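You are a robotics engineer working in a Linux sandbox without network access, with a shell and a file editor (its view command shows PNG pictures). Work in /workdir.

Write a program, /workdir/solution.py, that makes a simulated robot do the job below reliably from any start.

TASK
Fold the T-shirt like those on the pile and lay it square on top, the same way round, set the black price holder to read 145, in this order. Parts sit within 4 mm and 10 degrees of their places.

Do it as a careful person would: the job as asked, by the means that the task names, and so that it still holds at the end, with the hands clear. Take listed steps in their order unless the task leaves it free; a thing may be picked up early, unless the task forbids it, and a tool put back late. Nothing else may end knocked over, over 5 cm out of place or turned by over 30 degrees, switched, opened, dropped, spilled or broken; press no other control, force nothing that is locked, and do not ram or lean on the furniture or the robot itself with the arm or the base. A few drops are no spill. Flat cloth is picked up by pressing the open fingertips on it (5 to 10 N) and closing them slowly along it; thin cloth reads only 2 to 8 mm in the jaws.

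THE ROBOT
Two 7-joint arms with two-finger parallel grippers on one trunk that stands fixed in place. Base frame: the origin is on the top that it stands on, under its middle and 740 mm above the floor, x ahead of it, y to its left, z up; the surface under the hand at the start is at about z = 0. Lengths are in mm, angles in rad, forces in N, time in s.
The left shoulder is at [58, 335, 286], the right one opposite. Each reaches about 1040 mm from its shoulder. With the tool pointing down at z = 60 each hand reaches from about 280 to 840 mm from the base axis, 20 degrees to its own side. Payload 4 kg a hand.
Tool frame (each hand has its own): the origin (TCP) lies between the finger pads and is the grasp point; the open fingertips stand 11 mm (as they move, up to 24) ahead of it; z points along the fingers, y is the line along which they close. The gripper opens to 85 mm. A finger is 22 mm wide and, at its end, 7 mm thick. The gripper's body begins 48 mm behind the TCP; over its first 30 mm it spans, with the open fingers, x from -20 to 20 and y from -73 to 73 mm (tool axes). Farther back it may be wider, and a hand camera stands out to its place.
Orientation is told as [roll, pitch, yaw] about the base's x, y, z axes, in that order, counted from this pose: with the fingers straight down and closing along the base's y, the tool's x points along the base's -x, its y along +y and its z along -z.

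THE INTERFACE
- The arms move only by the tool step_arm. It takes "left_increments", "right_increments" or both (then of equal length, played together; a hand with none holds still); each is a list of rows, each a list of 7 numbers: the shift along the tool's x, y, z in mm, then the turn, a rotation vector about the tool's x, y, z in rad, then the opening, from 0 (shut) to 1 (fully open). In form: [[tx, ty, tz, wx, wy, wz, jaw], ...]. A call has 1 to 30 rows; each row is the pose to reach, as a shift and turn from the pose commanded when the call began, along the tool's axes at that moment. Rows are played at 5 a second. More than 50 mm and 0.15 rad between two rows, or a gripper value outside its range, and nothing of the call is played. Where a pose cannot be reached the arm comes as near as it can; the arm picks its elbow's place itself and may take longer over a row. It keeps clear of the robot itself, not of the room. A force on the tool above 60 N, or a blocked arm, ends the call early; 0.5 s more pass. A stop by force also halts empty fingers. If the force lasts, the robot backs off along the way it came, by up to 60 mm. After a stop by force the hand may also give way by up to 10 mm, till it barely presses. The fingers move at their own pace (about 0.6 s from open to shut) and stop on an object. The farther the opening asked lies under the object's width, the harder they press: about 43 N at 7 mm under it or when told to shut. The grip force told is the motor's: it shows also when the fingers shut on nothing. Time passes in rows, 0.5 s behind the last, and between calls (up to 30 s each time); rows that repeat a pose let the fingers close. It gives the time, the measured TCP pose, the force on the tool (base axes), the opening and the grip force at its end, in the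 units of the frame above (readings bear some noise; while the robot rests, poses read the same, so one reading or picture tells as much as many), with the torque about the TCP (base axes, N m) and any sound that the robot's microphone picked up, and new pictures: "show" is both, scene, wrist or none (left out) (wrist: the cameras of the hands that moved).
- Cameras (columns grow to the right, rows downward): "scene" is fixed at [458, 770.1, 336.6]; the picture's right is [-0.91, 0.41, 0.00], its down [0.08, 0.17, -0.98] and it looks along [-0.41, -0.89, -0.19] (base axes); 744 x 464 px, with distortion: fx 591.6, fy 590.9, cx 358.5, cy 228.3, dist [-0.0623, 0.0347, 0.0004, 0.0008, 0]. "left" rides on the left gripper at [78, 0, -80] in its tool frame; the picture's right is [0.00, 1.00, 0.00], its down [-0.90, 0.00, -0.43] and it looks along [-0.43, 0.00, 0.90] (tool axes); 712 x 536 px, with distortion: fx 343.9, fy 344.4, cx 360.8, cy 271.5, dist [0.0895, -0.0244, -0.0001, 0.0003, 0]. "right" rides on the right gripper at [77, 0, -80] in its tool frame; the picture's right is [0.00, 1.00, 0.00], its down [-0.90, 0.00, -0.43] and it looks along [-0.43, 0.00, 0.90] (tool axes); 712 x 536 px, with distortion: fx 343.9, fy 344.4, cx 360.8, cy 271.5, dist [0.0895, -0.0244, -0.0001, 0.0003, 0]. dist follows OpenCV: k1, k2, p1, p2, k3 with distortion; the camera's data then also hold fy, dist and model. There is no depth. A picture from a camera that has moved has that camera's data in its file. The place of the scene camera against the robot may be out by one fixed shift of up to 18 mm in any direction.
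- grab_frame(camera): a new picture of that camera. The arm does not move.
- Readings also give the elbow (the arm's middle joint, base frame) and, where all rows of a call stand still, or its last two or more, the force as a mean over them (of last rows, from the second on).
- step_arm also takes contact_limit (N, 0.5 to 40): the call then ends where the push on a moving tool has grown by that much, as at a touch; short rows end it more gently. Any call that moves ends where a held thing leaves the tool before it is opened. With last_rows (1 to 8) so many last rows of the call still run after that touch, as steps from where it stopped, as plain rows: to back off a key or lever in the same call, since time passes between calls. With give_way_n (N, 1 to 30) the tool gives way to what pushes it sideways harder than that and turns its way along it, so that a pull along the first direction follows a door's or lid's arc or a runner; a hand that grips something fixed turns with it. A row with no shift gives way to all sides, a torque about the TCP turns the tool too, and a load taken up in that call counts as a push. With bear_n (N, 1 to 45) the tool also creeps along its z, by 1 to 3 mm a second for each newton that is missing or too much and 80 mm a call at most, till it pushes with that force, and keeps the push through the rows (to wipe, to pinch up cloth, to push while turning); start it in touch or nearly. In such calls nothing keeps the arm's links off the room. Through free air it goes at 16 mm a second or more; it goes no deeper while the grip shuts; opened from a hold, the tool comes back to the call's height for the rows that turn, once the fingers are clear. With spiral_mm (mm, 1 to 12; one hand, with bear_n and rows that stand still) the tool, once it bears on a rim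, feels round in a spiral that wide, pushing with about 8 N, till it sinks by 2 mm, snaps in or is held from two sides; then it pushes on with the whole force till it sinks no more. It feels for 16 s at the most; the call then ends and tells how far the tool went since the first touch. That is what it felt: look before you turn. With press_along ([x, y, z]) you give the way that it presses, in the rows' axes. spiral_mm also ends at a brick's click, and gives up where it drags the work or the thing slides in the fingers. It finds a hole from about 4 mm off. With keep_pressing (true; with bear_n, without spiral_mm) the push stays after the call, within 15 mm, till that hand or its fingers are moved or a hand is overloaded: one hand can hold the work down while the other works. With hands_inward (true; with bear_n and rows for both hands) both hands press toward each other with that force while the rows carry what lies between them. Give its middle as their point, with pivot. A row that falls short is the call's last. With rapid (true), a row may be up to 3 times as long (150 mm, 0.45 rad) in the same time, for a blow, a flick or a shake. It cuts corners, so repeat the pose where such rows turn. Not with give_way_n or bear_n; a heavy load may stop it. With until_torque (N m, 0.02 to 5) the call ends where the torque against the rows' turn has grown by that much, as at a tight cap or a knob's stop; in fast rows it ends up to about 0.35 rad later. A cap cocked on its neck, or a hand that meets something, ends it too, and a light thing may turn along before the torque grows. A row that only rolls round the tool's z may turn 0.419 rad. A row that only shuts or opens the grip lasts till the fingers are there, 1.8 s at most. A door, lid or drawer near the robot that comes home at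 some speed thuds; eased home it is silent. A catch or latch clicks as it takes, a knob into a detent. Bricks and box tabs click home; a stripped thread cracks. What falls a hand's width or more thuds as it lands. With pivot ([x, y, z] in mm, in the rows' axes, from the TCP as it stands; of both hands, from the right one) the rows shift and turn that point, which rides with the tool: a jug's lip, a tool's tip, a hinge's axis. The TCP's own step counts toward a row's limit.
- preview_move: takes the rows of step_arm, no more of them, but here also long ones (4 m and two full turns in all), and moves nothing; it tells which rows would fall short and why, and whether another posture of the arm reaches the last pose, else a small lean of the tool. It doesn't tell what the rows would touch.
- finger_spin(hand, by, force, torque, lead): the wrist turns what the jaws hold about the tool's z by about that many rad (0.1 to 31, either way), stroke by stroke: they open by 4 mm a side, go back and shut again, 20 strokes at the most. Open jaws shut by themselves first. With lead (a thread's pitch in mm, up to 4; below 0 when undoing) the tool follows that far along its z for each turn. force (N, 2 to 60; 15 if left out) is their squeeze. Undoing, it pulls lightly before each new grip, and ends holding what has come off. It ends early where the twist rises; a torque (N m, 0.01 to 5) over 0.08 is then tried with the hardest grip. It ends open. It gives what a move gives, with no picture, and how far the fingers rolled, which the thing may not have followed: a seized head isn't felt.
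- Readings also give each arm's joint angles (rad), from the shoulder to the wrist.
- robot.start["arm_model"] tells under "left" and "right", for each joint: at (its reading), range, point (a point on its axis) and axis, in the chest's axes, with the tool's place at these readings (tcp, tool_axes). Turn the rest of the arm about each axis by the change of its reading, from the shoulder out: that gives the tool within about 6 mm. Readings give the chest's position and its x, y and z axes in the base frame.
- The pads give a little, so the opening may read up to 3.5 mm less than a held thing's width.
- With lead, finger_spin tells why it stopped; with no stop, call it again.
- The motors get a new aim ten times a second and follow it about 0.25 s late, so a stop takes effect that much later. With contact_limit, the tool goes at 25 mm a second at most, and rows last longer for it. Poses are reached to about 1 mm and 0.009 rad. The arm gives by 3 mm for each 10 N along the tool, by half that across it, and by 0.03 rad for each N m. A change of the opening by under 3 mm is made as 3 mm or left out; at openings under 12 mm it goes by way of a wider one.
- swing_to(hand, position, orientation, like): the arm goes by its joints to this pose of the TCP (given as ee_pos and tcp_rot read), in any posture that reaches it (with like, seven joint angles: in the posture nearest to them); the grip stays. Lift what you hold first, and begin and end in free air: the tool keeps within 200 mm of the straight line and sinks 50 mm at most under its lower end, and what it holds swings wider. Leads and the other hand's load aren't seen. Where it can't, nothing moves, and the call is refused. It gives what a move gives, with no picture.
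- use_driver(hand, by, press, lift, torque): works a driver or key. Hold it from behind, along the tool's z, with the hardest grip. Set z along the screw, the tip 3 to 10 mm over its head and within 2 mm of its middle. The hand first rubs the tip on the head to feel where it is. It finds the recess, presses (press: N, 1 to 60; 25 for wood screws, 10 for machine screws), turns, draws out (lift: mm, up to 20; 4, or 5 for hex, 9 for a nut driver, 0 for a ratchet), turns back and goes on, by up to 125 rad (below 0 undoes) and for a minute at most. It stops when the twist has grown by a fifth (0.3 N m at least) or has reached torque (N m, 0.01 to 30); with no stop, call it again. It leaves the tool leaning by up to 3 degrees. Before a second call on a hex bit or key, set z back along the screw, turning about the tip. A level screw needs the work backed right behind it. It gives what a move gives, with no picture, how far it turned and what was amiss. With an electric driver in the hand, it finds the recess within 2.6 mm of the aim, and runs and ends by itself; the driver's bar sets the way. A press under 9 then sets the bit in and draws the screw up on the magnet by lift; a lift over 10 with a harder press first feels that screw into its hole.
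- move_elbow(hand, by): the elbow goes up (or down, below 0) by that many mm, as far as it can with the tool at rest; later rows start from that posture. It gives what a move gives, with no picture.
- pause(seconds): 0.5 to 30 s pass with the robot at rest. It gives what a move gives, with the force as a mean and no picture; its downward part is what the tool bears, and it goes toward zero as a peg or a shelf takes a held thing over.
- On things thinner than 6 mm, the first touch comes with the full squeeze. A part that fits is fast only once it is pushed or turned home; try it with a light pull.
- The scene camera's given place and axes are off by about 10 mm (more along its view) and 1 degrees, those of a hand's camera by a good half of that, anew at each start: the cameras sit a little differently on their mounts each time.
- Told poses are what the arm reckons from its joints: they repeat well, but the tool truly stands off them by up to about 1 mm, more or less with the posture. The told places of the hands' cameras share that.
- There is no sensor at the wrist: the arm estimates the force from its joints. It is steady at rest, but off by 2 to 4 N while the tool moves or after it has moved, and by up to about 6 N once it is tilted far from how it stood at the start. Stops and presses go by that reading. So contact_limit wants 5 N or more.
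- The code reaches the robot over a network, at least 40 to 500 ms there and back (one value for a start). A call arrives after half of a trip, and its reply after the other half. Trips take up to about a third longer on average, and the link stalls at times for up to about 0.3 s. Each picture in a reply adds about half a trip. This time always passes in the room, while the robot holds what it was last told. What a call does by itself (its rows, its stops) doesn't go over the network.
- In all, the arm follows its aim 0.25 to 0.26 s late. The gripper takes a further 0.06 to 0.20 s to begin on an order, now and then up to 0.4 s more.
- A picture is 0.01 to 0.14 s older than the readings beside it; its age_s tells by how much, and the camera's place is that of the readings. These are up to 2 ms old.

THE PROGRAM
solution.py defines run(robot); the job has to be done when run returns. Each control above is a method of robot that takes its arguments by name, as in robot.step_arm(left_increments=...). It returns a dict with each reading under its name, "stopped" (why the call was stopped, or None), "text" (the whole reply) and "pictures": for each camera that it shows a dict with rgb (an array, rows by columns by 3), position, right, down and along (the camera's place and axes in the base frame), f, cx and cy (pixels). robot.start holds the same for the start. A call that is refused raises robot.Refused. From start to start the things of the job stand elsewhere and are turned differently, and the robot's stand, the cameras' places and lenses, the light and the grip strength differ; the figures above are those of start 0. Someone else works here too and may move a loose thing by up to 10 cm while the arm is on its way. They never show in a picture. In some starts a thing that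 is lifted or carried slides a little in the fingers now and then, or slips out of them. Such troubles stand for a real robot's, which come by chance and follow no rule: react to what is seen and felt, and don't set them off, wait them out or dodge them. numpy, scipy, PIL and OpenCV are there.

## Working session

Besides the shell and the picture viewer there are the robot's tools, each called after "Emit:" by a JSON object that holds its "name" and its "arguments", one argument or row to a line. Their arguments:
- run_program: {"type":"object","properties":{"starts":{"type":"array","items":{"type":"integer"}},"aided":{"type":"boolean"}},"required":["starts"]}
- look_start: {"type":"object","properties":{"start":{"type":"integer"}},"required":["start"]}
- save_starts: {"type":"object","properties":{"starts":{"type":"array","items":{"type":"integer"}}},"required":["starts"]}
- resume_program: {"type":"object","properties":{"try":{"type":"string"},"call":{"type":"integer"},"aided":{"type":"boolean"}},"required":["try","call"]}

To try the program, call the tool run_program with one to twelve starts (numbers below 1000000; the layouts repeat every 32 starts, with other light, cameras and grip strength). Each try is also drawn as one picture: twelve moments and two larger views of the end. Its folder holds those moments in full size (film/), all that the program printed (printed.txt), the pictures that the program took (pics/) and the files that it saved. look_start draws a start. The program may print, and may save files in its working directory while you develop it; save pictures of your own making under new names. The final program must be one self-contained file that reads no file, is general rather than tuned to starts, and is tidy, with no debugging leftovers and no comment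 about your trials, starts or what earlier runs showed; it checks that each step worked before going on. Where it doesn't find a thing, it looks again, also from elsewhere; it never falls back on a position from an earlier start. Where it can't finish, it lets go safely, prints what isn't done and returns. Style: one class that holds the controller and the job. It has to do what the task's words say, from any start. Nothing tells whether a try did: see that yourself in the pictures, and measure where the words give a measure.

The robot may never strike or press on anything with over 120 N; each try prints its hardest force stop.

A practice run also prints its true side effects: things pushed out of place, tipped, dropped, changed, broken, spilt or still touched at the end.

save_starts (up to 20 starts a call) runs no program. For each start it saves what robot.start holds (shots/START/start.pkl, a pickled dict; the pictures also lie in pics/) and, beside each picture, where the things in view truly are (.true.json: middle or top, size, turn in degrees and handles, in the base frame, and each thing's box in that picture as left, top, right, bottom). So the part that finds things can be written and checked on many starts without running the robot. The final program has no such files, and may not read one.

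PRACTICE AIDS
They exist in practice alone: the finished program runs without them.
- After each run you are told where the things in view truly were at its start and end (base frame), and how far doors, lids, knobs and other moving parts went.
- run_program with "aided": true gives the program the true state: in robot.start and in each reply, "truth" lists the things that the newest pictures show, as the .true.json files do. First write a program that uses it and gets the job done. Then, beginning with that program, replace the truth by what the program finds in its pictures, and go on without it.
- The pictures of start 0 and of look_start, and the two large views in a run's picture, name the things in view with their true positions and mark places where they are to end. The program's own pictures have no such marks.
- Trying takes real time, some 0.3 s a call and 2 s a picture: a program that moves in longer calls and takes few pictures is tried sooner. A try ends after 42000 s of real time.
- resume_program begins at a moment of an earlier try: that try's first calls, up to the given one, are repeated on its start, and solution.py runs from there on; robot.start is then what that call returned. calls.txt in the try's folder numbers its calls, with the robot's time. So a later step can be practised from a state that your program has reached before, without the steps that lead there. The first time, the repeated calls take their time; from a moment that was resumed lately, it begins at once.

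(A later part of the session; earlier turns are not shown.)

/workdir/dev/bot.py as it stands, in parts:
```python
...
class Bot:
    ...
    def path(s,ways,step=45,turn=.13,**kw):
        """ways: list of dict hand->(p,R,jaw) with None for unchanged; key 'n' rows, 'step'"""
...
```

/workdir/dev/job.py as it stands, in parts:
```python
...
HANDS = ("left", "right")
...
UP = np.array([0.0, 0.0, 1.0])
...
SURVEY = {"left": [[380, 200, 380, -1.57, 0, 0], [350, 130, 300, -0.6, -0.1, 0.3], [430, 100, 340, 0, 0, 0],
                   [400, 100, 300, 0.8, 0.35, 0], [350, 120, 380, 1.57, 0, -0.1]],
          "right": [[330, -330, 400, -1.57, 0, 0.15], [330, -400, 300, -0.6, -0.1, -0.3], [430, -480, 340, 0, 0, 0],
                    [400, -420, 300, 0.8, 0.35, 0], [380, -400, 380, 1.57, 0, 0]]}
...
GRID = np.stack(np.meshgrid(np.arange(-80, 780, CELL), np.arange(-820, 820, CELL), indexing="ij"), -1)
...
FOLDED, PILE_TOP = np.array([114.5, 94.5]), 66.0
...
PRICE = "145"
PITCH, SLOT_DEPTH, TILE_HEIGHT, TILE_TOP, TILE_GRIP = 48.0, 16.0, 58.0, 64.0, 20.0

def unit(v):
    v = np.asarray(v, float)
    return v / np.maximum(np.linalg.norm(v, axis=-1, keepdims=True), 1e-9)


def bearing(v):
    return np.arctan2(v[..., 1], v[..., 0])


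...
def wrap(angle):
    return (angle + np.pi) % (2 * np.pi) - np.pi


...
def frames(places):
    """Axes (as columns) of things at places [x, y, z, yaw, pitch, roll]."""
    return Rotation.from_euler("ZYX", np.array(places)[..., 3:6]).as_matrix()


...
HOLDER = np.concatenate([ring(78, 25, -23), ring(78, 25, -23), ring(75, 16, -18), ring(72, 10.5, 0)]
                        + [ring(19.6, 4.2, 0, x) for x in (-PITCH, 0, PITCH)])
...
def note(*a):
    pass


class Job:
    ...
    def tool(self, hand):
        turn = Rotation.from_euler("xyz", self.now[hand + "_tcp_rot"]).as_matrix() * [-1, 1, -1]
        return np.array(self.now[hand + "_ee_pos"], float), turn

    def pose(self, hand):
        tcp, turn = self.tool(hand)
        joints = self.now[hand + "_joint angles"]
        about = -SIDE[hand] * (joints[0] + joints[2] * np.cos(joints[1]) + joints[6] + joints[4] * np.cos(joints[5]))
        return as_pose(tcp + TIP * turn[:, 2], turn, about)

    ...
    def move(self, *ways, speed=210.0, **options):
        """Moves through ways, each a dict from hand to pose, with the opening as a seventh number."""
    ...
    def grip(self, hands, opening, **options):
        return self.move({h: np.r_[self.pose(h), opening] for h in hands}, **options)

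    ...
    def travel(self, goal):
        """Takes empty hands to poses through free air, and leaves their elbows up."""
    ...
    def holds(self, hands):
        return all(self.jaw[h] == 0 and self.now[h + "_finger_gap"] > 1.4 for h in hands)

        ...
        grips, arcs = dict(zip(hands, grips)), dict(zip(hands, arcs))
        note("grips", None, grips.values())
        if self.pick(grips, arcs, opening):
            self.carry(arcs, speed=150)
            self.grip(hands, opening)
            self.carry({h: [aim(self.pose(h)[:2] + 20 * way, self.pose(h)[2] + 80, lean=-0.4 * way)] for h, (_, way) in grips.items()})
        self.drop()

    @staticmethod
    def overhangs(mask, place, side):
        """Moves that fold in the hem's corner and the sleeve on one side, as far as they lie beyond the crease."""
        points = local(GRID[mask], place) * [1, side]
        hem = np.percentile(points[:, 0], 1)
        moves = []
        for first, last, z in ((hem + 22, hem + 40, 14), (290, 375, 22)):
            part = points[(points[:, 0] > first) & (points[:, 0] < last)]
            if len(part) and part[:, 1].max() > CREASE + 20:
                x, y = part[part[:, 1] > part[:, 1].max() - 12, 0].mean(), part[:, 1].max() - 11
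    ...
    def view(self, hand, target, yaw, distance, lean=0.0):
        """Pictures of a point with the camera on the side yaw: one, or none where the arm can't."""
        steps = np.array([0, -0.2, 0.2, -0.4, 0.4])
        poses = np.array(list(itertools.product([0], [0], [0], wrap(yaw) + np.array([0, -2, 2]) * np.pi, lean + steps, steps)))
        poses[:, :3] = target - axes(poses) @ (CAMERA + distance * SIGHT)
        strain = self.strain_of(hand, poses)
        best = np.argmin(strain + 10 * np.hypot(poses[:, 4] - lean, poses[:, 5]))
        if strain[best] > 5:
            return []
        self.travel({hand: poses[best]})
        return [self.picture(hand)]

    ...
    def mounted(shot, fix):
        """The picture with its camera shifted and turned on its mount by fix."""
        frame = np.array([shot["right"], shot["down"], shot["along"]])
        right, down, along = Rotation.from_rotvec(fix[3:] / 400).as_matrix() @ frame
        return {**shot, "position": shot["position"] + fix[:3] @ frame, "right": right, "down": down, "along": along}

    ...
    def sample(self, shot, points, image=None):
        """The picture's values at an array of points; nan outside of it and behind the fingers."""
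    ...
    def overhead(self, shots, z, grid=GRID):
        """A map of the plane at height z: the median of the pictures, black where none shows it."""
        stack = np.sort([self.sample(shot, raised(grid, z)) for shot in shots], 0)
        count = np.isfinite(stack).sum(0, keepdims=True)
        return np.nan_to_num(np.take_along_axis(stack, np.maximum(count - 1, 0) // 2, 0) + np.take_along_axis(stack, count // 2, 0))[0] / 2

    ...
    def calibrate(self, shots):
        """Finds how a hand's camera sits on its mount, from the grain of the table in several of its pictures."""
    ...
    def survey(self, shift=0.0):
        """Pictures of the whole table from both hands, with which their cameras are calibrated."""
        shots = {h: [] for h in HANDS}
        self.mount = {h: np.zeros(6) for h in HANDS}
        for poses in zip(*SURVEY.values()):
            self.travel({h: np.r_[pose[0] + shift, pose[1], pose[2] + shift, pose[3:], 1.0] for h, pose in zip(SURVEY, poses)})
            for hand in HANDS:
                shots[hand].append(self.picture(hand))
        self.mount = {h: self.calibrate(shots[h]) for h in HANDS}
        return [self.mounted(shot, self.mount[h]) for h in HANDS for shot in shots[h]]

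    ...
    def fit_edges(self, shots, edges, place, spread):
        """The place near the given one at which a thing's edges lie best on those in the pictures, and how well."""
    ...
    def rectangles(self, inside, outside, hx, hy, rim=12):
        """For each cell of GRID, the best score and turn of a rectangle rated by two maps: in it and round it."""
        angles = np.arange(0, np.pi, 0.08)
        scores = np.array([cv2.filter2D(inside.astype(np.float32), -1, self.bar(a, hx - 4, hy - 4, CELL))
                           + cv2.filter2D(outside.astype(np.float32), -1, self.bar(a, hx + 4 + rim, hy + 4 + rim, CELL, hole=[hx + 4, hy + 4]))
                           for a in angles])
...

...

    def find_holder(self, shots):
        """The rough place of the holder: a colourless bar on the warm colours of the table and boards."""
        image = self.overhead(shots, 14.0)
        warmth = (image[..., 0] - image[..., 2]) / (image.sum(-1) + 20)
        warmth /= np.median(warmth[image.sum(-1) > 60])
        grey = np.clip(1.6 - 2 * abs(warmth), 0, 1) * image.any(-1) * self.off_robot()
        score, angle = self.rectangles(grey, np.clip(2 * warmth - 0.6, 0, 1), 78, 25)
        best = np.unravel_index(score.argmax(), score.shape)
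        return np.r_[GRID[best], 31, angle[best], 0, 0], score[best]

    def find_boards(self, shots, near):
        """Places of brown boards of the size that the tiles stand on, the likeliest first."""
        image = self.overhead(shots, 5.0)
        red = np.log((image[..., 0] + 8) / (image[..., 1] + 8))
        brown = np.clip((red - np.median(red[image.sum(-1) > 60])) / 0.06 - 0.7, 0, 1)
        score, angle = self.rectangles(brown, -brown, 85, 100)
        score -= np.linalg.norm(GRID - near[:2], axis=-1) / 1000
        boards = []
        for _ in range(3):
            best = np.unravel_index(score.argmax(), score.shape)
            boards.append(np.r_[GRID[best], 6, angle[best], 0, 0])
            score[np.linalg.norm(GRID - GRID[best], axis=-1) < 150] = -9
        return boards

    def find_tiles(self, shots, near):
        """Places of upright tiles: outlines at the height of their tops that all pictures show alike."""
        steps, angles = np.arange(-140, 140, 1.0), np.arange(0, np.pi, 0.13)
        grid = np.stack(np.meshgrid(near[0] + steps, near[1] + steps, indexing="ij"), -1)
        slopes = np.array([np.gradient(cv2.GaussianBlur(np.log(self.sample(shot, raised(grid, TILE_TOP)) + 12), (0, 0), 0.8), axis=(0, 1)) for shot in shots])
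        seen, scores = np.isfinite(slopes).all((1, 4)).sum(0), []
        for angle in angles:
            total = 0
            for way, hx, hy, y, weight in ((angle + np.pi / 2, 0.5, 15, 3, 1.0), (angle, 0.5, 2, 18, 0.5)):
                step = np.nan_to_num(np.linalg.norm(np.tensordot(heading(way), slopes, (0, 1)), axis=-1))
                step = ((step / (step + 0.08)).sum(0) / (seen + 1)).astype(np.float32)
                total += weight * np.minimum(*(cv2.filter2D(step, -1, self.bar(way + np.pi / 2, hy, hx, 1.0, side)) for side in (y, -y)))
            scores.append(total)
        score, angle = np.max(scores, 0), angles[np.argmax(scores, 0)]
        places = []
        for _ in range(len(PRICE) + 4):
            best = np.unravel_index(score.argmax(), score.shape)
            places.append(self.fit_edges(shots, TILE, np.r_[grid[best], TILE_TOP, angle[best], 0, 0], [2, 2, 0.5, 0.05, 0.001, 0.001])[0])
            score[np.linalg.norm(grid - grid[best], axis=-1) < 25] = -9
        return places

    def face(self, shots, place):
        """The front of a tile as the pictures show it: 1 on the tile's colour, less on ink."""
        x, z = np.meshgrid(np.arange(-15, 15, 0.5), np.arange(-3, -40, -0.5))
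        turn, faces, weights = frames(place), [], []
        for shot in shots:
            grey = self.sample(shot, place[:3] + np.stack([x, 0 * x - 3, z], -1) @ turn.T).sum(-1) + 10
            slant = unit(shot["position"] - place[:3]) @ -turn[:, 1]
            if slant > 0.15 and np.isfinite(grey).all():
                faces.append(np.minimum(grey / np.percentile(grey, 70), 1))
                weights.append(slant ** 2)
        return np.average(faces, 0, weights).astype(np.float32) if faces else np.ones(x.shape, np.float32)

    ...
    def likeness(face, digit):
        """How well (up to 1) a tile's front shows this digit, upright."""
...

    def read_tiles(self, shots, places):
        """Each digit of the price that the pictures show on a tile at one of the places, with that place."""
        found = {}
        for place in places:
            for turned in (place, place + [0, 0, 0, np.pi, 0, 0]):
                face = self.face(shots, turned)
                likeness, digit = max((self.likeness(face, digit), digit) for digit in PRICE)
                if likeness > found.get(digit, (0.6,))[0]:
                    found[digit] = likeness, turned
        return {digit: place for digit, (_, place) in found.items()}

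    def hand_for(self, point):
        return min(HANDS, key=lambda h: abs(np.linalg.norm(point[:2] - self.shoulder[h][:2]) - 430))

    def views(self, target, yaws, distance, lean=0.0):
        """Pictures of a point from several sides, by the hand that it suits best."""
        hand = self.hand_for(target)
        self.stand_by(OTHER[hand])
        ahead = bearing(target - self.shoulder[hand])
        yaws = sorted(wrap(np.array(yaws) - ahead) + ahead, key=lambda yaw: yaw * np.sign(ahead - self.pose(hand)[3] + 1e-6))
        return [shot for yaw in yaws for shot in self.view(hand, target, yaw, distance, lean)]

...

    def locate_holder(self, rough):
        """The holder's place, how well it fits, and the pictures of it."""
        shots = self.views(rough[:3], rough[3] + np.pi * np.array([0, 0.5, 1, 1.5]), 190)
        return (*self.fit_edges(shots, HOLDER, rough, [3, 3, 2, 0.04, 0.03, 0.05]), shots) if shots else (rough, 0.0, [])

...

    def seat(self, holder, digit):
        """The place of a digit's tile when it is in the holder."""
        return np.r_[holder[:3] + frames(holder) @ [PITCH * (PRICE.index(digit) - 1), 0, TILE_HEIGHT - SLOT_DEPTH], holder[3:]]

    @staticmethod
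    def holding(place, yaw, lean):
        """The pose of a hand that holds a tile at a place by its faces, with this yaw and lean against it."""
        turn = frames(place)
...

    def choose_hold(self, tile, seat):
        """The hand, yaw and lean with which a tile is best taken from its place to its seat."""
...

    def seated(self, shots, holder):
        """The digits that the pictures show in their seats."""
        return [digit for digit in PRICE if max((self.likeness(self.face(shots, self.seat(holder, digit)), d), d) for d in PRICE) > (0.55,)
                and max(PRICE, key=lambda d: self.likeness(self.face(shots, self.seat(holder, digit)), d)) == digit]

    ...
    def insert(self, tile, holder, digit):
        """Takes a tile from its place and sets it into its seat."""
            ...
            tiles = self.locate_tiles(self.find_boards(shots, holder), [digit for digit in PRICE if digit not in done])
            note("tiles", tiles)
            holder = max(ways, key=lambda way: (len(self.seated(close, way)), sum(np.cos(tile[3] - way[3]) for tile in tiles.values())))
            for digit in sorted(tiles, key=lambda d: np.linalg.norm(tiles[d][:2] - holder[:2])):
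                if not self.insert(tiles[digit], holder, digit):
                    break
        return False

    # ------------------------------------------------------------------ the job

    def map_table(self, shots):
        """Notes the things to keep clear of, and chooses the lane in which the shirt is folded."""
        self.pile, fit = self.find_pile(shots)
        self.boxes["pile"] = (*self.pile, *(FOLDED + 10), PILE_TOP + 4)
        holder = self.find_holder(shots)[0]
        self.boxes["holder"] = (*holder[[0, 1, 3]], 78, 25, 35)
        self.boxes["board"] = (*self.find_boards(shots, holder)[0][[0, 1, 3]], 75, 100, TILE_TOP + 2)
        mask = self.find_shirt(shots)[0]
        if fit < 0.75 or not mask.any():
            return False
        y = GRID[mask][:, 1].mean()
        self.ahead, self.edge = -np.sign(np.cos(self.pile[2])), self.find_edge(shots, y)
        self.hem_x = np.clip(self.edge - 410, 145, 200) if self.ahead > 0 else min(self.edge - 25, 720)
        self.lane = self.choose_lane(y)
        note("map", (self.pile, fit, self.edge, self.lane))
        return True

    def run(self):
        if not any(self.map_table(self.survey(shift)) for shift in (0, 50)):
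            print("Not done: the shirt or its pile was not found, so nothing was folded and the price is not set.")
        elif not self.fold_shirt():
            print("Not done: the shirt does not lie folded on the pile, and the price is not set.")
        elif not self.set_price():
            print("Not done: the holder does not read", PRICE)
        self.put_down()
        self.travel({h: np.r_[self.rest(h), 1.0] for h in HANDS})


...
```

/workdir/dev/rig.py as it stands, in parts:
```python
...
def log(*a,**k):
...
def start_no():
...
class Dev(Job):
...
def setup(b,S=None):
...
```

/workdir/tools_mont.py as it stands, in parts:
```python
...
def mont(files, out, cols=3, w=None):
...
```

```bash
cd /workdir/dev && cat > seg.py <<'E'
"""splits a run's pictures into the groups between log notes"""
from rig import *
import re
def groups(d):
    G=[]; cur=[]
    for l in open(d+'/log.txt'):
        m=re.match(r'\[(\d+)\] grab.* (left|right|scene)$',l.strip())
        if m:
            c,t,now=pickle.load(open(f'{d}/m{int(m[1]):03d}_{m[2]}.pkl','rb')); cur.append(dict(c,hand=m[2],truth=t,now=now,open=now.get(m[2]+'_finger_gap',85)>76,n=int(m[1])))
        elif re.match('[A-Z]+ ',l) and cur: G.append((l.split()[0],cur,l)); cur=[]
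    return G
def bot(s):
    class R: pass
    r=R(); r.start=pickle.load(open(f'/workdir/shots/{s%32}/start.pkl','rb')); return Job(r)
def load(run,s):
    d=f'/workdir/runs/{run}_start{s}'; G=groups(d); b=bot(s); f=d+'/mount.pkl'
    if not os.path.exists(f): pickle.dump({h:b.calibrate([c for c in G[0][1][:10] if c['hand']==h]) for h in HANDS},open(f,'wb'))
    b.mount=pickle.load(open(f,'rb'))
    return b,[(k,[b.mounted(c,b.mount[c['hand']]) if c['hand']!='scene' else c for c in g],l) for k,g,l in G]
E
cat > t9.py <<'E'
from seg import *
sys.path.insert(0,'/workdir'); from tools_mont import mont
b,G=load('043',99); print([(k,len(g)) for k,g,l in G])
ims=[c['rgb'][...,::-1] for c in G[1][1]]
b,G=load('043',111); print([(k,len(g)) for k,g,l in G])
ims=ims[:4]+[np.zeros_like(ims[0])]*(4-len(ims[:4]))+[c['rgb'][...,::-1] for c in [g for k,g,l in G if k=='HOLDER'][1][10:]]
b,G=load('043',106); ims+=[c['rgb'][...,::-1] for c in [g for k,g,l in G if k=='HOLDER'][1][10:]]
mont(ims,'/workdir/view/b.jpg',4,400)
E
python3 t9.py
```

```text
[('HOLDER', 14), ('TILES', 4), ('INPLACE', 1), ('INPLACE', 1), ('INHAND', 1), ('INPLACE', 1), ('INPLACE', 1), ('INHAND', 1), ('INPLACE', 1), ('INPLACE', 1), ('INHAND', 1), ('HOLDER', 14), ('TILES', 12), ('HOLDER', 14), ('TILES', 12), ('HOLDER', 14), ('TILES', 12)]
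[('HOLDER', 14), ('TILES', 4), ('INPLACE', 1), ('INPLACE', 1), ('INHAND', 1), ('INPLACE', 1), ('INPLACE', 1), ('INHAND', 1), ('INPLACE', 1), ('INPLACE', 1), ('INHAND', 1), ('HOLDER', 14), ('TILES', 12), ('HOLDER', 14), ('TILES', 12), ('HOLDER', 14), ('TILES', 4), ('INPLACE', 1), ('INPLACE', 1), ('INHAND', 1)]
```

View /workdir/view/b.jpg

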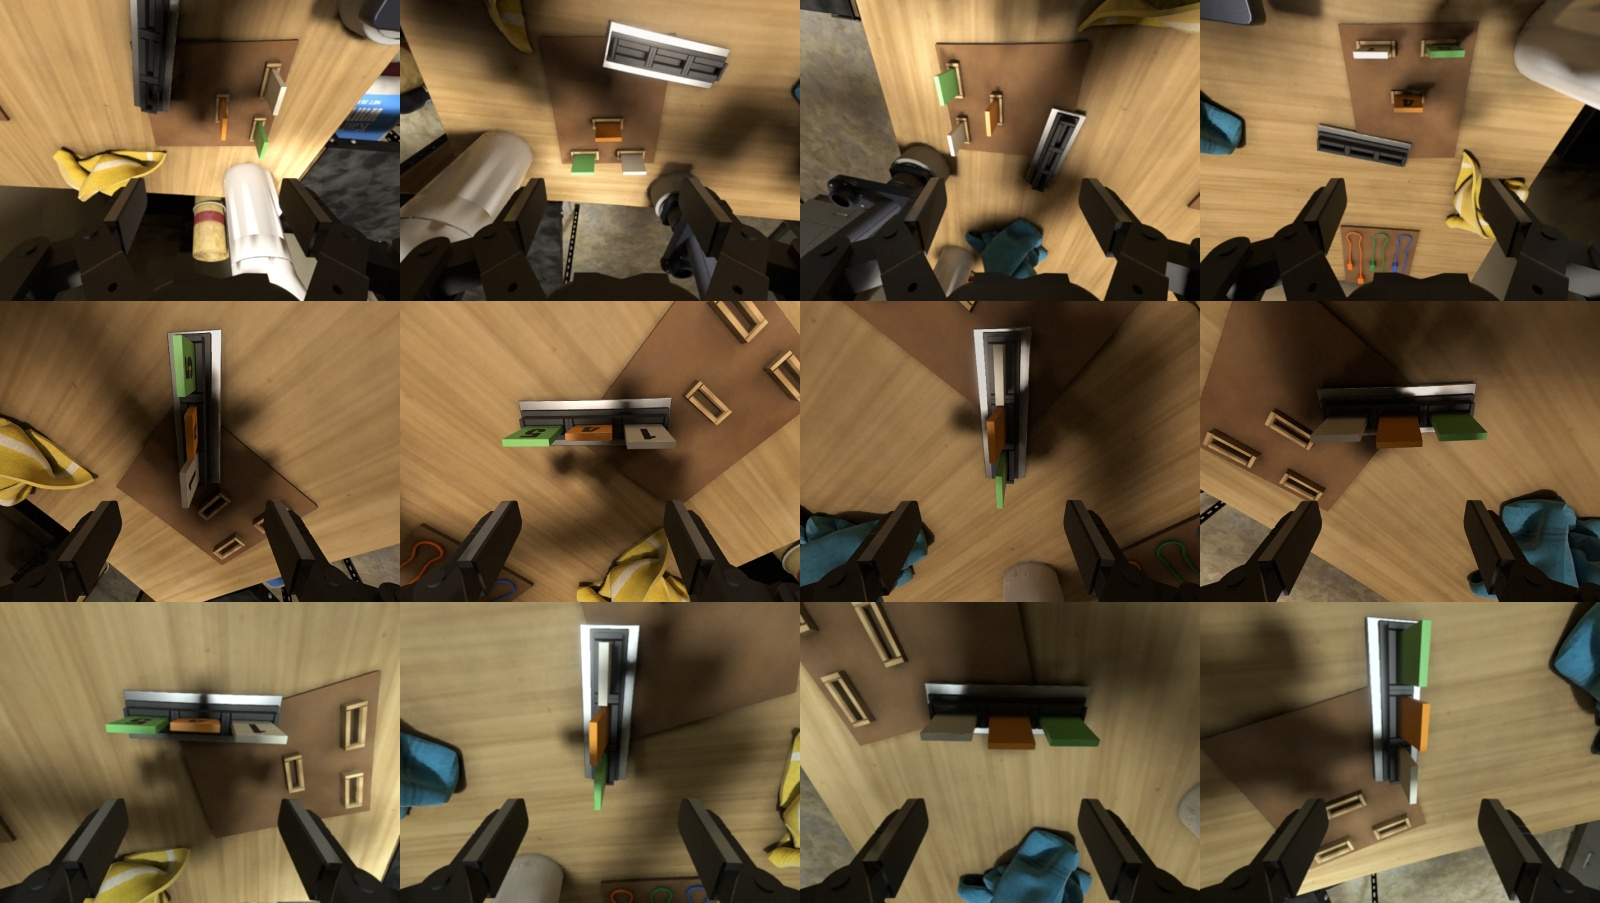

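```bash
cd /workdir/dev && cat > t10.py <<'E'
from seg import *
import multiprocessing as mp
def one(s):
    b,G=load('043',s); out=[]; S=None; n=0
    for k,g,l in G:
        if k=='HOLDER': S=g[:10]; h=b.find_holder(S)[0]
        if k=='TILES' and n<(2 if s in(99,106,111) else 1):
            n+=1; B=b.find_boards(S,h)
            for j in range(len(g)//4):
                sh=g[4*j:4*j+4]; T=[t['centre'] for c in sh for t in c['truth'] if t['name']=='number tile']; Q=[]
                fe=b.fit_edges
                def spy(*a): r=fe(*a); Q.append(r); return r
                b.fit_edges=spy; b.find_tiles(sh,B[j]); b.fit_edges=fe
                out.append(f'{s} {n}.{j} '+' '.join(f"{'*' if T and min(np.linalg.norm(p[:2]-t[:2]) for t in T)<4 else ''}{q:.2f}/{p[2]:.0f}" for p,q in Q))
    return '\n'.join(out)
with mp.Pool(2) as P:
    for o in P.imap(one,[96,99,117,102,104,106,107,111,113,118,123,127]): print(o,flush=True)
E
OMP_NUM_THREADS=1 OPENBLAS_NUM_THREADS=1 timeout 570 python3 t10.py
```

```text
96 1.0 *0.51/64 *0.41/64 0.36/66 *0.43/64 0.36/63 0.40/62 0.33/64
99 1.0 *0.56/64 *0.61/64 *0.50/64 0.40/60 0.35/62 0.40/66 0.38/62
99 2.0 *0.56/64 0.45/62 *0.50/63 0.41/61 0.40/62 0.34/62 0.38/61
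99 2.1 0.38/61 0.37/64 0.33/63 0.32/66 0.36/62 0.35/62 0.32/68
99 2.2 0.12/63 0.12/64 0.13/63 0.17/64 0.13/62 0.12/66 0.13/63
117 1.0 *0.57/65 *0.61/64 *0.54/64 0.46/62 0.41/61 0.38/60 0.42/60
102 1.0 *0.74/64 *0.55/64 *0.58/64 0.46/64 0.44/61 0.41/63 0.31/63
104 1.0 *0.67/64 *0.59/64 *0.58/63 0.43/63 0.43/64 0.39/62 0.31/62
106 1.0 *0.63/65 *0.55/65 *0.51/65 0.46/61 0.45/62 0.40/60 0.39/60
106 2.0 0.44/63 0.41/63 0.38/61 0.43/66 0.38/62 0.36/65 0.44/66
106 2.1 0.31/63 0.31/64 0.30/63 0.30/64 0.30/66 0.26/62 0.26/67
106 2.2 0.41/62 0.41/62 0.41/62 0.35/67 0.36/65 0.32/67 0.30/63
107 1.0 *0.70/64 *0.53/64 0.46/64 *0.51/64 0.47/66 0.45/63 0.29/65
111 1.0 *0.64/64 *0.68/64 *0.60/64 0.43/63 0.38/62 0.32/65 0.42/63
111 2.0 0.51/67 0.52/67 0.45/64 0.40/64 0.36/63 0.28/66 0.20/63
111 2.1 0.44/61 0.42/63 0.40/64 0.31/63 0.29/65 0.30/65 0.34/60
111 2.2 0.38/62 0.32/62 0.35/66 0.18/63 0.15/63 0.16/66 0.41/66
113 1.0 *0.69/65 *0.55/65 *0.55/65 0.51/61 0.50/64 0.39/66 0.40/63
118 1.0 *0.66/65 *0.57/65 *0.54/65 0.48/67 0.41/65 0.45/66 0.37/61
123 1.0 *0.63/63 *0.56/63 0.48/63 *0.56/63 0.46/63 0.45/62 0.36/64
127 1.0 *0.67/65 *0.59/64 *0.60/64 0.41/63 0.41/62 0.39/62 0.35/66
```

```bash
cd /workdir && cat > dev/ed.py <<'E'
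"""tiny editing helpers for job.py"""
P='/workdir/dev/job.py'; S=[open(P).read()]
def cut(a,b,new):
    s=S[0]; assert s.count(a)==1,(a,s.count(a)); i=s.index(a); j=s.index(b,i+1) if b else len(s); S[0]=s[:i]+new+s[j:]
def rep(a,b):
    assert S[0].count(a)==1,(a,S[0].count(a)); S[0]=S[0].replace(a,b)
def save(): compile(S[0],P,'exec'); open(P,'w').write(S[0])
E
cd dev && python3 - <<'E'
from ed import *
rep("np.argmin(strain + 10 * np.hypot(poses[:, 4] - lean, poses[:, 5]))","np.argmin(strain + 10 * np.hypot(poses[:, 4] - lean, poses[:, 5]) + 0.1 * abs(poses[:, 3] - self.pose(hand)[3]))")
rep("pose[3:], 1.0] for h, pose in zip(SURVEY, poses)})","pose[3:], not self.holds([h])] for h, pose in zip(SURVEY, poses)})")
rep("def find_holder(self, shots):","def find_holder(self, shots, where=True):")
rep("""        score, angle = self.rectangles(grey, np.clip(2 * warmth - 0.6, 0, 1), 78, 25)
        best = np.unravel_index(score.argmax(), score.shape)
        return np.r_[GRID[best], 31, angle[best], 0, 0], score[best]
""","""        score, angle = self.rectangles(grey, np.clip(2 * warmth - 0.6, 0, 1), 78, 25)
        best = np.unravel_index((score * where).argmax(), score.shape)
        return np.r_[GRID[best], 31, angle[best], 0, 0]
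""")
cut("    def find_boards(","    def find_tiles(",'''    def find_board(self, shots):
        """The place of the brown board near the holder that the tiles stand on."""
        image = self.overhead(shots, 5.0)
        red = np.log((image[..., 0] + 8) / (image[..., 1] + 8))
        brown = np.clip((red - np.median(red[image.sum(-1) > 60])) / 0.06 - 0.7, 0, 1)
        score, angle = self.rectangles(brown, -brown, 85, 100)
        best = np.unravel_index((score - np.linalg.norm(GRID - self.holder[:2], axis=-1) / 1000).argmax(), score.shape)
        return np.r_[GRID[best], 6, angle[best], 0, 0]

''')
rep("for _ in range(len(PRICE) + 4):","for _ in range(len(PRICE) + 3):")
cut("    def face(","    @staticmethod\n    def likeness(",'''    def faces(self, shots, place):
        """The front of a tile in each picture that shows it well: 1 on the tile's colour, less on ink."""
        x, z = np.meshgrid(np.arange(-15, 15, 0.5), np.arange(-3, -40, -0.5))
        turn, faces = frames(place), []
        for shot in shots:
            grey = self.sample(shot, place[:3] + np.stack([x, 0 * x - 3, z], -1) @ turn.T).sum(-1) + 10
            if unit(shot["position"] - place[:3]) @ turn[:, 1] < -0.3 and np.isfinite(grey).all():
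                faces.append(np.minimum(grey / np.percentile(grey, 70), 1).astype(np.float32))
        return faces

''')
cut("    def read_tiles(","    def hand_for(",'''    def read(self, shots, place):
        """How surely the pictures show a digit of the price on a tile at this place, and which."""
        faces = self.faces(shots, place)
        return max((sum(self.likeness(face, digit) for face in faces) / max(len(faces), 1.1), digit) for digit in PRICE)

''')
rep('''    def views(self, target, yaws, distance, lean=0.0):
        """Pictures of a point from several sides, by the hand that it suits best."""
        hand = self.hand_for(target)
''','''    def views(self, target, yaws, distance, lean=0.0):
        """Pictures of a point from several sides, by the hand that holds a tile or else suits it best."""
        hand = max(HANDS, key=lambda h: (self.holds([h]), h == self.hand_for(target)))
''')
cut("    def locate_holder(","    def seat(",'''    def fronts(self, place):
        """Slanting pictures of the fronts of tiles that stand round this place and are turned like it."""
        front = -frames(place)[:, 1]
        return self.views(place[:3] + 85 * front - 25 * UP, bearing(front) + np.array([-1.0, 0, 1.0]), 200, -0.2)

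    def locate_holder(self):
        """Finds the holder from close by: where it last stood, else near there, else anywhere on the table."""
        for reach in (0, 150, 2000):
            near = np.linalg.norm(GRID - self.holder[:2], axis=-1) < max(reach, 150)
            rough = self.find_holder(self.survey(30), near) if reach else self.holder
            shots = self.views(rough[:3], rough[3] + np.pi * np.array([0, 0.5, 1, 1.5]), 190)
            starts = (rough, self.find_holder(shots, near)) if shots else ()
            place, fit = max((self.fit_edges(shots, HOLDER, start, [3, 3, 2, 0.04, 0.03, 0.05]) for start in starts), key=lambda f: f[1], default=(rough, 0))
            note("holder", (place, fit))
            if fit > 0.36:
                self.holder = self.facing(place, self.holder[3])
                self.boxes["holder"] = (*place[[0, 1, 3]], 78, 25, 35)
                return True
        return False

    @staticmethod
    def facing(place, yaw):
        """The place of a thing that is alike from both sides, turned as near to yaw as it can be."""
        turns = np.round((yaw - place[3]) / np.pi)
        return np.r_[place[:3], place[3] + turns * np.pi, place[4:] * (-1) ** turns]

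    def locate_tiles(self, digits):
        """The places of these digits' tiles, as far as they stand on or near the board."""
        shots = self.views(self.board[:3] + 30 * UP, self.board[3] + np.pi * np.array([0, 0.5, 1, 1.5]), 270, -0.15)
        places = self.find_tiles(shots, self.board) if shots else []
        places = [self.facing(place, places[0][3] + turn) for turn in (0, np.pi) for place in places]
        found = {}
        for first in sorted(places[::len(places) // 2 or 1], key=lambda place: -self.read(shots, place)[0]):
            if not set(digits) <= set(found):
                shots += self.fronts(first)
                readings = sorted(((*self.read(shots, place), place) for place in places), key=lambda reading: reading[0])
                note("read", [(round(r[0], 2), r[1], r[2][:2].round().tolist()) for r in readings[::-1][:5]])
                found = {digit: place for sure, digit, place in readings if sure > 0.65 and digit in digits}
        return found

''')
rep('''    def seat(self, holder, digit):
        """The place of a digit's tile when it is in the holder."""
        return np.r_[holder[:3] + frames(holder) @ [PITCH * (PRICE.index(digit) - 1), 0, TILE_HEIGHT - SLOT_DEPTH], holder[3:]]
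''','''    def seat(self, digit):
        """The place of a digit's tile when it is in the holder."""
        return np.r_[self.holder[:3] + frames(self.holder) @ [PITCH * (PRICE.index(digit) - 1), 0, TILE_HEIGHT - SLOT_DEPTH], self.holder[3:]]
''')
cut("    def seated(","    # ------------------------------------------------------------------ the job",'''    def missing(self):
        """The digits that the holder doesn't show in their seats."""
        shots = self.fronts(self.seat(PRICE[1]))
        readings = {digit: self.read(shots, self.seat(digit)) for digit in PRICE}
        note("seated", readings)
        return [digit for digit, (sure, seen) in readings.items() if sure < 0.5 or seen != digit]

    def take_tile(self, hand, pose):
        """Grips a tile by its faces and draws it out of its stand, if it is there."""
        up = np.r_[UP, 0, 0, 0]
        self.travel({hand: np.r_[pose + 70 * up, 0.3]})
        self.move({hand: pose + (TILE_GRIP + 12) * up})
        if self.move({hand: pose}, speed=25, contact_limit=9):
            self.grip([hand], 0.0)
        if abs(self.now[hand + "_finger_gap"] - 6) > 1:
            self.grip([hand], 0.3)
        self.move({hand: pose + 20 * up}, speed=50)
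        self.move({hand: pose + 80 * up})
        return self.holds([hand])

    def put_tile(self, hand, pose, out):
        """Lowers the held tile till it touches, feels for the slot if it stops short, and lets go if it is in."""
        self.move({hand: pose + np.r_[80 * UP, 0, 0, 0]}, {hand: pose + np.r_[(SLOT_DEPTH + 26) * out, 0, 0, 0]})
        note("tile", hand)
        touched = self.holds([hand]) and not self.move({hand: pose - np.r_[5 * out, 0, 0, 0]}, speed=25, contact_limit=7)
        short = (self.pose(hand) - pose)[:3] @ out
        note("short", (touched, (self.pose(hand) - pose)[:3], short))
        if touched and short > 4:
            self.move(*[{hand: self.pose(hand)}] * 3, bear_n=8, spiral_mm=5, press_along=(-out @ self.tool(hand)[1]).tolist())
            note("spiral", ((self.pose(hand) - pose)[:3], self.now["text"][-600:]))
        if touched:
            self.grip([hand], 0.25)
        self.move({hand: self.pose(hand) + np.r_[70 * out, 0, 0, 0]})
        return touched

    def insert(self, tile, digit):
        """Takes a tile from its place to its seat; finds the holder anew where the slot isn't felt."""
        tile = np.r_[tile[:3], self.holder[3] + wrap(tile[3] - self.holder[3]), tile[4:]]
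        hand, yaw, lean = self.choose_hold(tile, self.seat(digit))
        if not self.take_tile(hand, self.holding(tile, yaw, lean)):
            return False
        for _ in range(3):
            if self.put_tile(hand, self.holding(self.seat(digit), yaw, lean), frames(self.holder)[:, 2]):
                return True
            if not self.holds([hand]) or not self.locate_holder():
                break
        if self.holds([hand]):
            self.put_tile(hand, self.holding(tile, yaw, lean), UP)
        return False

    def set_price(self):
        """Puts the tiles into the holder, and looks anew till it reads the price."""
        missing = list(PRICE)
        for attempt in range(5):
            if not self.locate_holder():
                return False
            if attempt:
                missing = self.missing()
            if not missing:
                return True
            if attempt > 1:
                self.board = self.find_board(self.survey(20 * attempt - 40))
            tiles = self.locate_tiles(missing)
            note("tiles", tiles)
            if tiles and len(missing) == len(PRICE):
                self.holder = self.facing(self.holder, next(iter(tiles.values()))[3])
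            for digit in sorted(tiles, key=lambda d: np.linalg.norm(tiles[d][:2] - self.holder[:2])):
                if not self.insert(tiles[digit], digit):
                    break
        return False

''')
rep('''        holder = self.find_holder(shots)[0]
        self.boxes["holder"] = (*holder[[0, 1, 3]], 78, 25, 35)
        self.boxes["board"] = (*self.find_boards(shots, holder)[0][[0, 1, 3]], 75, 100, TILE_TOP + 2)
''','''        self.holder = self.find_holder(shots)
        self.board = self.find_board(shots)
        self.boxes["holder"] = (*self.holder[[0, 1, 3]], 78, 25, 35)
        self.boxes["board"] = (*self.board[[0, 1, 3]], 75, 100, TILE_TOP + 2)
''')
rep('''        elif not self.set_price():''','''        elif not self.set_price():''')
rep('''        missing = list(PRICE)
''','''        missing = list(PRICE)
        self.boxes["pile"] = (*self.boxes["pile"][:5], PILE_TOP + 50)
        del self.boxes["board"]
''')
rep('''                self.boxes["holder"] = (*place[[0, 1, 3]], 78, 25, 35)
''','')
rep('''        del self.boxes["board"]
''','''        del self.boxes["board"], self.boxes["holder"]
''')
rep("TILE_GRIP = 48.0, 16.0, 58.0, 64.0, 20.0","TILE_GRIP = 48.0, 16.0, 58.0, 64.0, 26.0")
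save()
E
cat > exp.py <<'E'
from rig import *
def run(robot):
    b=Dev(robot); setup(b); s=start_no()
    if s%2:
        pt=b.put_tile; n=[0]
        def put(hand,pose,out):
            n[0]+=1; F=frames(b.holder)
            off={1:3.5*F[:,0],2:3*F[:,1],3:-10*F[:,2]}.get(n[0],0*F[:,0])
            return pt(hand,pose+np.r_[off,0,0,0],out)
        b.put_tile=put
    log('RESULT',b.set_price())
E
sed -i 's/^    if not os.path.exists(f): pickle.dump/    if os.path.exists(d+"\/survey.pkl"): pickle.dump(pickle.load(open(d+"\/survey.pkl","rb"))[1],open(f,"wb"))\n&/' seg.py
```

```text
(no output)
```

Emit:
{"name": "run_program", "arguments": {
  "starts": [131,128,138,143,149,136],
  "aided": true
}}

```text
start 131: the program ran to its end; ended at 650 s after 302 calls; force stops 0; side effects: none; picture: runs/044_start131/film.png
truly, at the start (base frame, mm): blue t-shirt middle [204.0, -200.0, 35.0], its own corners (two of the hem, then the upper outer ends) [[248.0, -207.0, 1.0], [198.0, -227.0, 2.0], [88.0, -209.0, 1.0], [244.0, -142.0, 1.0]], the middle of its top edge [175.0, -199.0, 56.0], 18% lying open; price holder middle [239.0, 92.0, 17.0], turned 84.0 degrees; number tile middle [88.0, 109.0, 35.0], turned -83.0 degrees; number tile middle [143.0, 155.0, 35.0], turned -83.0 degrees; number tile middle [78.0, 188.0, 35.0], turned -83.0 degrees; facecloth middle [346.0, 330.0, 24.0], its own corners [[325.0, 398.0, 18.0], [381.0, 343.0, 3.0], [414.0, 380.0, 9.0], [230.0, 263.0, 13.0]], 21% lying open; number board middle [158.0, 157.0, 8.0], turned -83.0 degrees; orange round plug middle [629.0, 55.0, 12.0], turned -90.0 degrees
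truly, at the end (base frame, mm): blue t-shirt middle [204.0, -200.0, 35.0], its own corners (two of the hem, then the upper outer ends) [[248.0, -207.0, 1.0], [198.0, -227.0, 2.0], [88.0, -209.0, 1.0], [244.0, -142.0, 1.0]], the middle of its top edge [175.0, -199.0, 56.0], 18% lying open; price holder middle [240.0, 92.0, 17.0], turned 84.0 degrees; number tile middle [280.0, 226.0, 3.0], turned -7.0 degrees; number tile middle [226.0, 195.0, 9.0], turned 107.0 degrees; number tile middle [235.0, 44.0, 44.0], turned -97.0 degrees; number board middle [158.0, 157.0, 8.0], turned -83.0 degrees; facecloth middle [346.0, 330.0, 24.0], its own corners [[325.0, 398.0, 18.0], [381.0, 343.0, 3.0], [414.0, 380.0, 9.0], [230.0, 263.0, 13.0]], 21% lying open

start 128: the program ran to its end; ended at 512 s after 207 calls; force stops 0; side effects: none; picture: runs/044_start128/film.png
truly, at the start (base frame, mm): blue t-shirt middle [204.0, -200.0, 35.0], its own corners (two of the hem, then the upper outer ends) [[248.0, -207.0, 1.0], [198.0, -227.0, 2.0], [88.0, -209.0, 1.0], [244.0, -142.0, 1.0]], the middle of its top edge [175.0, -199.0, 56.0], 18% lying open; price holder middle [205.0, 76.0, 18.0], turned 169.0 degrees; number tile middle [63.0, 117.0, 35.0], turned -91.0 degrees; number tile middle [124.0, 157.0, 35.0], turned -91.0 degrees; number tile middle [64.0, 197.0, 35.0], turned -91.0 degrees; facecloth middle [346.0, 330.0, 24.0], its own corners [[325.0, 398.0, 18.0], [381.0, 343.0, 3.0], [414.0, 380.0, 9.0], [230.0, 263.0, 13.0]], 21% lying open; blue narrow plug middle [627.0, 177.0, 12.0], turned -90.0 degrees; first lead board middle [606.0, 130.0, 3.0], turned -90.0 degrees; green narrow plug middle [627.0, 116.0, 12.0], turned -90.0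 degrees
truly, at the end (base frame, mm): blue t-shirt middle [204.0, -200.0, 35.0], its own corners (two of the hem, then the upper outer ends) [[248.0, -207.0, 1.0], [198.0, -227.0, 2.0], [88.0, -209.0, 1.0], [244.0, -142.0, 1.0]], the middle of its top edge [175.0, -199.0, 56.0], 18% lying open; price holder middle [208.0, 82.0, 17.0], turned 169.0 degrees; number tile middle [163.0, 91.0, 47.0], turned -11.0 degrees; number tile middle [209.0, 82.0, 45.0], turned -11.0 degrees; number tile middle [256.0, 73.0, 44.0], turned -11.0 degrees; number board middle [126.0, 166.0, 8.0], turned -92.0 degrees; folded t-shirt middle [215.0, -550.0, 58.0], turned -103.0 degrees; folded t-shirt middle [212.0, -549.0, 37.0], turned -103.0 degrees; folded t-shirt middle [218.0, -559.0, 16.0], turned -104.0 degrees; yellow lead middle [567.0, -501.0, 9.0]; facecloth middle [346.0, 330.0, 24.0], its own corners [[325.0, 398.0, 18.0], [381.0, 343.0, 3.0], [414.0, 380.0, 9.0], [230.0, 263.0, 13.0]], 21% lying open; red lead middle [567.0, -562.0, 9.0]; shirt board middle [216.0, -552.0, 3.0], turned -103.0 degrees; white lead middle [567.0, -622.0, 9.0]; second lead board middle [606.0, -565.0, 3.0], turned -90.0 degrees; red narrow plug middle [627.0, -579.0, 12.0], turned -90.0 degrees

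start 138: the program ran to its end; ended at 330 s after 180 calls; force stops 0; side effects: none; picture: runs/044_start138/film.png
truly, at the start (base frame, mm): blue t-shirt middle [296.0, -200.0, 35.0], its own corners (two of the hem, then the upper outer ends) [[252.0, -193.0, 1.0], [302.0, -173.0, 2.0], [412.0, -191.0, 1.0], [256.0, -258.0, 1.0]], the middle of its top edge [325.0, -201.0, 56.0], 18% lying open; price holder middle [308.0, -475.0, 17.0], turned 172.0 degrees; number tile middle [459.0, -499.0, 35.0], turned 101.0 degrees; number tile middle [407.0, -549.0, 35.0], turned 101.0 degrees; number tile middle [474.0, -578.0, 35.0], turned 101.0 degrees; number board middle [392.0, -552.0, 8.0], turned 101.0 degrees; folded t-shirt middle [301.0, 140.0, 58.0], turned 79.0 degrees; folded t-shirt middle [304.0, 139.0, 37.0], turned 79.0 degrees; folded t-shirt middle [298.0, 151.0, 16.0], turned 78.0 degrees; shirt board middle [300.0, 142.0, 3.0], turned 78.0 degrees
truly, at the end (base frame, mm): blue t-shirt middle [296.0, -200.0, 35.0], its own corners (two of the hem, then the upper outer ends) [[252.0, -193.0, 1.0], [302.0, -173.0, 2.0], [412.0, -191.0, 1.0], [256.0, -258.0, 1.0]], the middle of its top edge [325.0, -201.0, 56.0], 18% lying open; price holder middle [309.0, -476.0, 18.0], turned 171.0 degrees; number tile middle [355.0, -479.0, 47.0], turned 171.0 degrees; number tile middle [308.0, -471.0, 45.0], turned 171.0 degrees; number tile middle [262.0, -466.0, 43.0], turned 172.0 degrees; number board middle [393.0, -552.0, 8.0], turned 98.0 degrees; facecloth middle [154.0, -730.0, 24.0], its own corners [[175.0, -798.0, 18.0], [119.0, -743.0, 3.0], [86.0, -780.0, 9.0], [270.0, -663.0, 13.0]], 21% lying open; brown duster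 middle [194.0, 347.0, 12.0], its own corners [[230.0, 287.0, 3.0], [239.0, 304.0, 5.0], [258.0, 306.0, 3.0], [242.0, 292.0, 20.0]], 30% lying open

start 143: the program ran to its end; ended at 579 s after 268 calls; force stops 0; side effects: none; picture: runs/044_start143/film.png
truly, at the start (base frame, mm): blue t-shirt middle [296.0, -200.0, 35.0], its own corners (two of the hem, then the upper outer ends) [[252.0, -193.0, 1.0], [302.0, -173.0, 2.0], [411.0, -191.0, 1.0], [256.0, -258.0, 1.0]], the middle of its top edge [325.0, -201.0, 56.0], 18% lying open; price holder middle [300.0, -490.0, 18.0], turned -41.0 degrees; number tile middle [450.0, -503.0, 35.0], turned 99.0 degrees; number tile middle [396.0, -552.0, 35.0], turned 99.0 degrees; number tile middle [462.0, -582.0, 35.0], turned 99.0 degrees; folded t-shirt middle [348.0, 78.0, 58.0], turned 105.0 degrees; folded t-shirt middle [352.0, 78.0, 37.0], turned 106.0 degrees; folded t-shirt middle [342.0, 77.0, 16.0], turned 105.0 degrees; shirt board middle [347.0, 79.0, 3.0], turned 105.0 degrees; number board middle [382.0, -554.0, 8.0], turned 99.0 degrees
truly, at the end (base frame, mm): blue t-shirt middle [296.0, -200.0, 35.0], its own corners (two of the hem, then the upper outer ends) [[252.0, -193.0, 1.0], [302.0, -173.0, 2.0], [411.0, -191.0, 1.0], [256.0, -258.0, 1.0]], the middle of its top edge [325.0, -201.0, 56.0], 18% lying open; price holder middle [274.0, -489.0, 17.0], turned -49.0 degrees; number tile middle [353.0, -496.0, 9.0], turned 136.0 degrees; number tile middle [276.0, -485.0, 45.0], turned 131.0 degrees; number tile middle [243.0, -452.0, 43.0], turned 132.0 degrees; number board middle [371.0, -561.0, 8.0], turned 99.0 degrees; facecloth middle [154.0, -730.0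, 24.0], its own corners [[175.0, -798.0, 18.0], [119.0, -743.0, 3.0], [85.0, -780.0, 9.0], [270.0, -663.0, 13.0]], 21% lying open; first lead board middle [-106.0, -530.0, 3.0], turned 90.0 degrees; green narrow plug middle [-127.0, -516.0, 12.0], turned 90.0 degrees; blue narrow plug middle [-127.0, -577.0, 12.0], turned 90.0 degrees; orange round plug middle [-129.0, -455.0, 12.0], turned 90.0 degrees; brown duster middle [194.0, 347.0, 12.0], its own corners [[230.0, 286.0, 3.0], [239.0, 303.0, 5.0], [258.0, 306.0, 3.0], [242.0, 292.0, 20.0]], 30% lying open

start 149: the program ran to its end; ended at 495 s after 202 calls; force stops 0; side effects: none; picture: runs/044_start149/film.png
truly, at the start (base frame, mm): blue t-shirt middle [204.0, -200.0, 35.0], its own corners (two of the hem, then the upper outer ends) [[248.0, -207.0, 1.0], [198.0, -227.0, 2.0], [88.0, -209.0, 1.0], [244.0, -142.0, 1.0]], the middle of its top edge [175.0, -199.0, 56.0], 18% lying open; price holder middle [216.0, 141.0, 18.0], turned 139.0 degrees; number tile middle [65.0, 116.0, 35.0], turned -88.0 degrees; number tile middle [124.0, 157.0, 35.0], turned -88.0 degrees; number tile middle [63.0, 195.0, 35.0], turned -88.0 degrees; facecloth middle [346.0, 330.0, 24.0], its own corners [[325.0, 398.0, 18.0], [381.0, 343.0, 3.0], [414.0, 380.0, 9.0], [230.0, 263.0, 13.0]], 21% lying open; blue narrow plug middle [627.0, 177.0, 12.0], turned -90.0 degrees; first lead board middle [606.0, 130.0, 3.0], turned -90.0 degrees; orange round plug middle [629.0, 55.0, 12.0], turned -90.0 degrees; green narrow plug middle [627.0, 116.0, 12.0], turned -90.0 degrees
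truly, at the end (base frame, mm): blue t-shirt middle [204.0, -200.0, 35.0], its own corners (two of the hem, then the upper outer ends) [[248.0, -207.0, 1.0], [198.0, -227.0, 2.0], [88.0, -209.0, 1.0], [244.0, -142.0, 1.0]], the middle of its top edge [175.0, -199.0, 56.0], 18% lying open; price holder middle [218.0, 140.0, 18.0], turned 140.0 degrees; number tile middle [185.0, 173.0, 47.0], turned -40.0 degrees; number tile middle [220.0, 139.0, 46.0], turned -40.0 degrees; number tile middle [255.0, 109.0, 44.0], turned -40.0 degrees; number board middle [139.0, 158.0, 8.0], turned -88.0 degrees; facecloth middle [346.0, 330.0, 24.0], its own corners [[325.0, 398.0, 18.0], [381.0, 343.0, 3.0], [414.0, 380.0, 9.0], [230.0, 263.0, 13.0]], 21% lying open

start 136: the program ran to its end; ended at 305 s after 176 calls; force stops 0; side effects: none; picture: runs/044_start136/film.png
truly, at the start (base frame, mm): blue t-shirt middle [318.0, -203.0, 32.0], its own corners (two of the hem, then the upper outer ends) [[314.0, -124.0, 1.0], [323.0, -196.0, 1.0], [220.0, -252.0, 1.0], [395.0, -148.0, 1.0]], the middle of its top edge [296.0, -287.0, 5.0], 20% lying open; price holder middle [272.0, -499.0, 18.0], turned -148.0 degrees; number tile middle [425.0, -520.0, 35.0], turned 91.0 degrees; number tile middle [366.0, -561.0, 35.0], turned 91.0 degrees; number tile middle [427.0, -600.0, 35.0], turned 91.0 degrees; number board middle [351.0, -562.0, 8.0], turned 91.0 degrees; folded t-shirt middle [358.0, 62.0, 58.0], turned 76.0 degrees; folded t-shirt middle [362.0, 61.0, 37.0], turned 77.0 degrees; folded t-shirt middle [356.0, 71.0, 16.0], turned 75.0 degrees; shirt board middle [357.0, 64.0, 3.0], turned 76.0 degrees; facecloth middle [154.0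, -730.0, 24.0], its own corners [[175.0, -798.0, 18.0], [119.0, -743.0, 3.0], [85.0, -780.0, 9.0], [270.0, -663.0, 13.0]], 21% lying open
truly, at the end (base frame, mm): blue t-shirt middle [318.0, -203.0, 32.0], its own corners (two of the hem, then the upper outer ends) [[314.0, -124.0, 1.0], [323.0, -196.0, 1.0], [220.0, -252.0, 1.0], [395.0, -148.0, 1.0]], the middle of its top edge [296.0, -287.0, 5.0], 20% lying open; price holder middle [272.0, -499.0, 18.0], turned -148.0 degrees; number tile middle [231.0, -524.0, 44.0], turned 31.0 degrees; number tile middle [272.0, -499.0, 46.0], turned 32.0 degrees; number tile middle [312.0, -473.0, 47.0], turned 32.0 degrees; number board middle [352.0, -561.0, 8.0], turned 91.0 degrees; facecloth middle [154.0, -730.0, 24.0], its own corners [[175.0, -798.0, 18.0], [119.0, -743.0, 3.0], [85.0, -780.0, 9.0], [270.0, -663.0, 13.0]], 21% lying open; brown duster middle [194.0, 347.0, 12.0], its own corners [[230.0, 286.0, 3.0], [239.0, 303.0, 5.0], [258.0, 306.0, 3.0], [242.0, 292.0, 20.0]], 30% lying open
```

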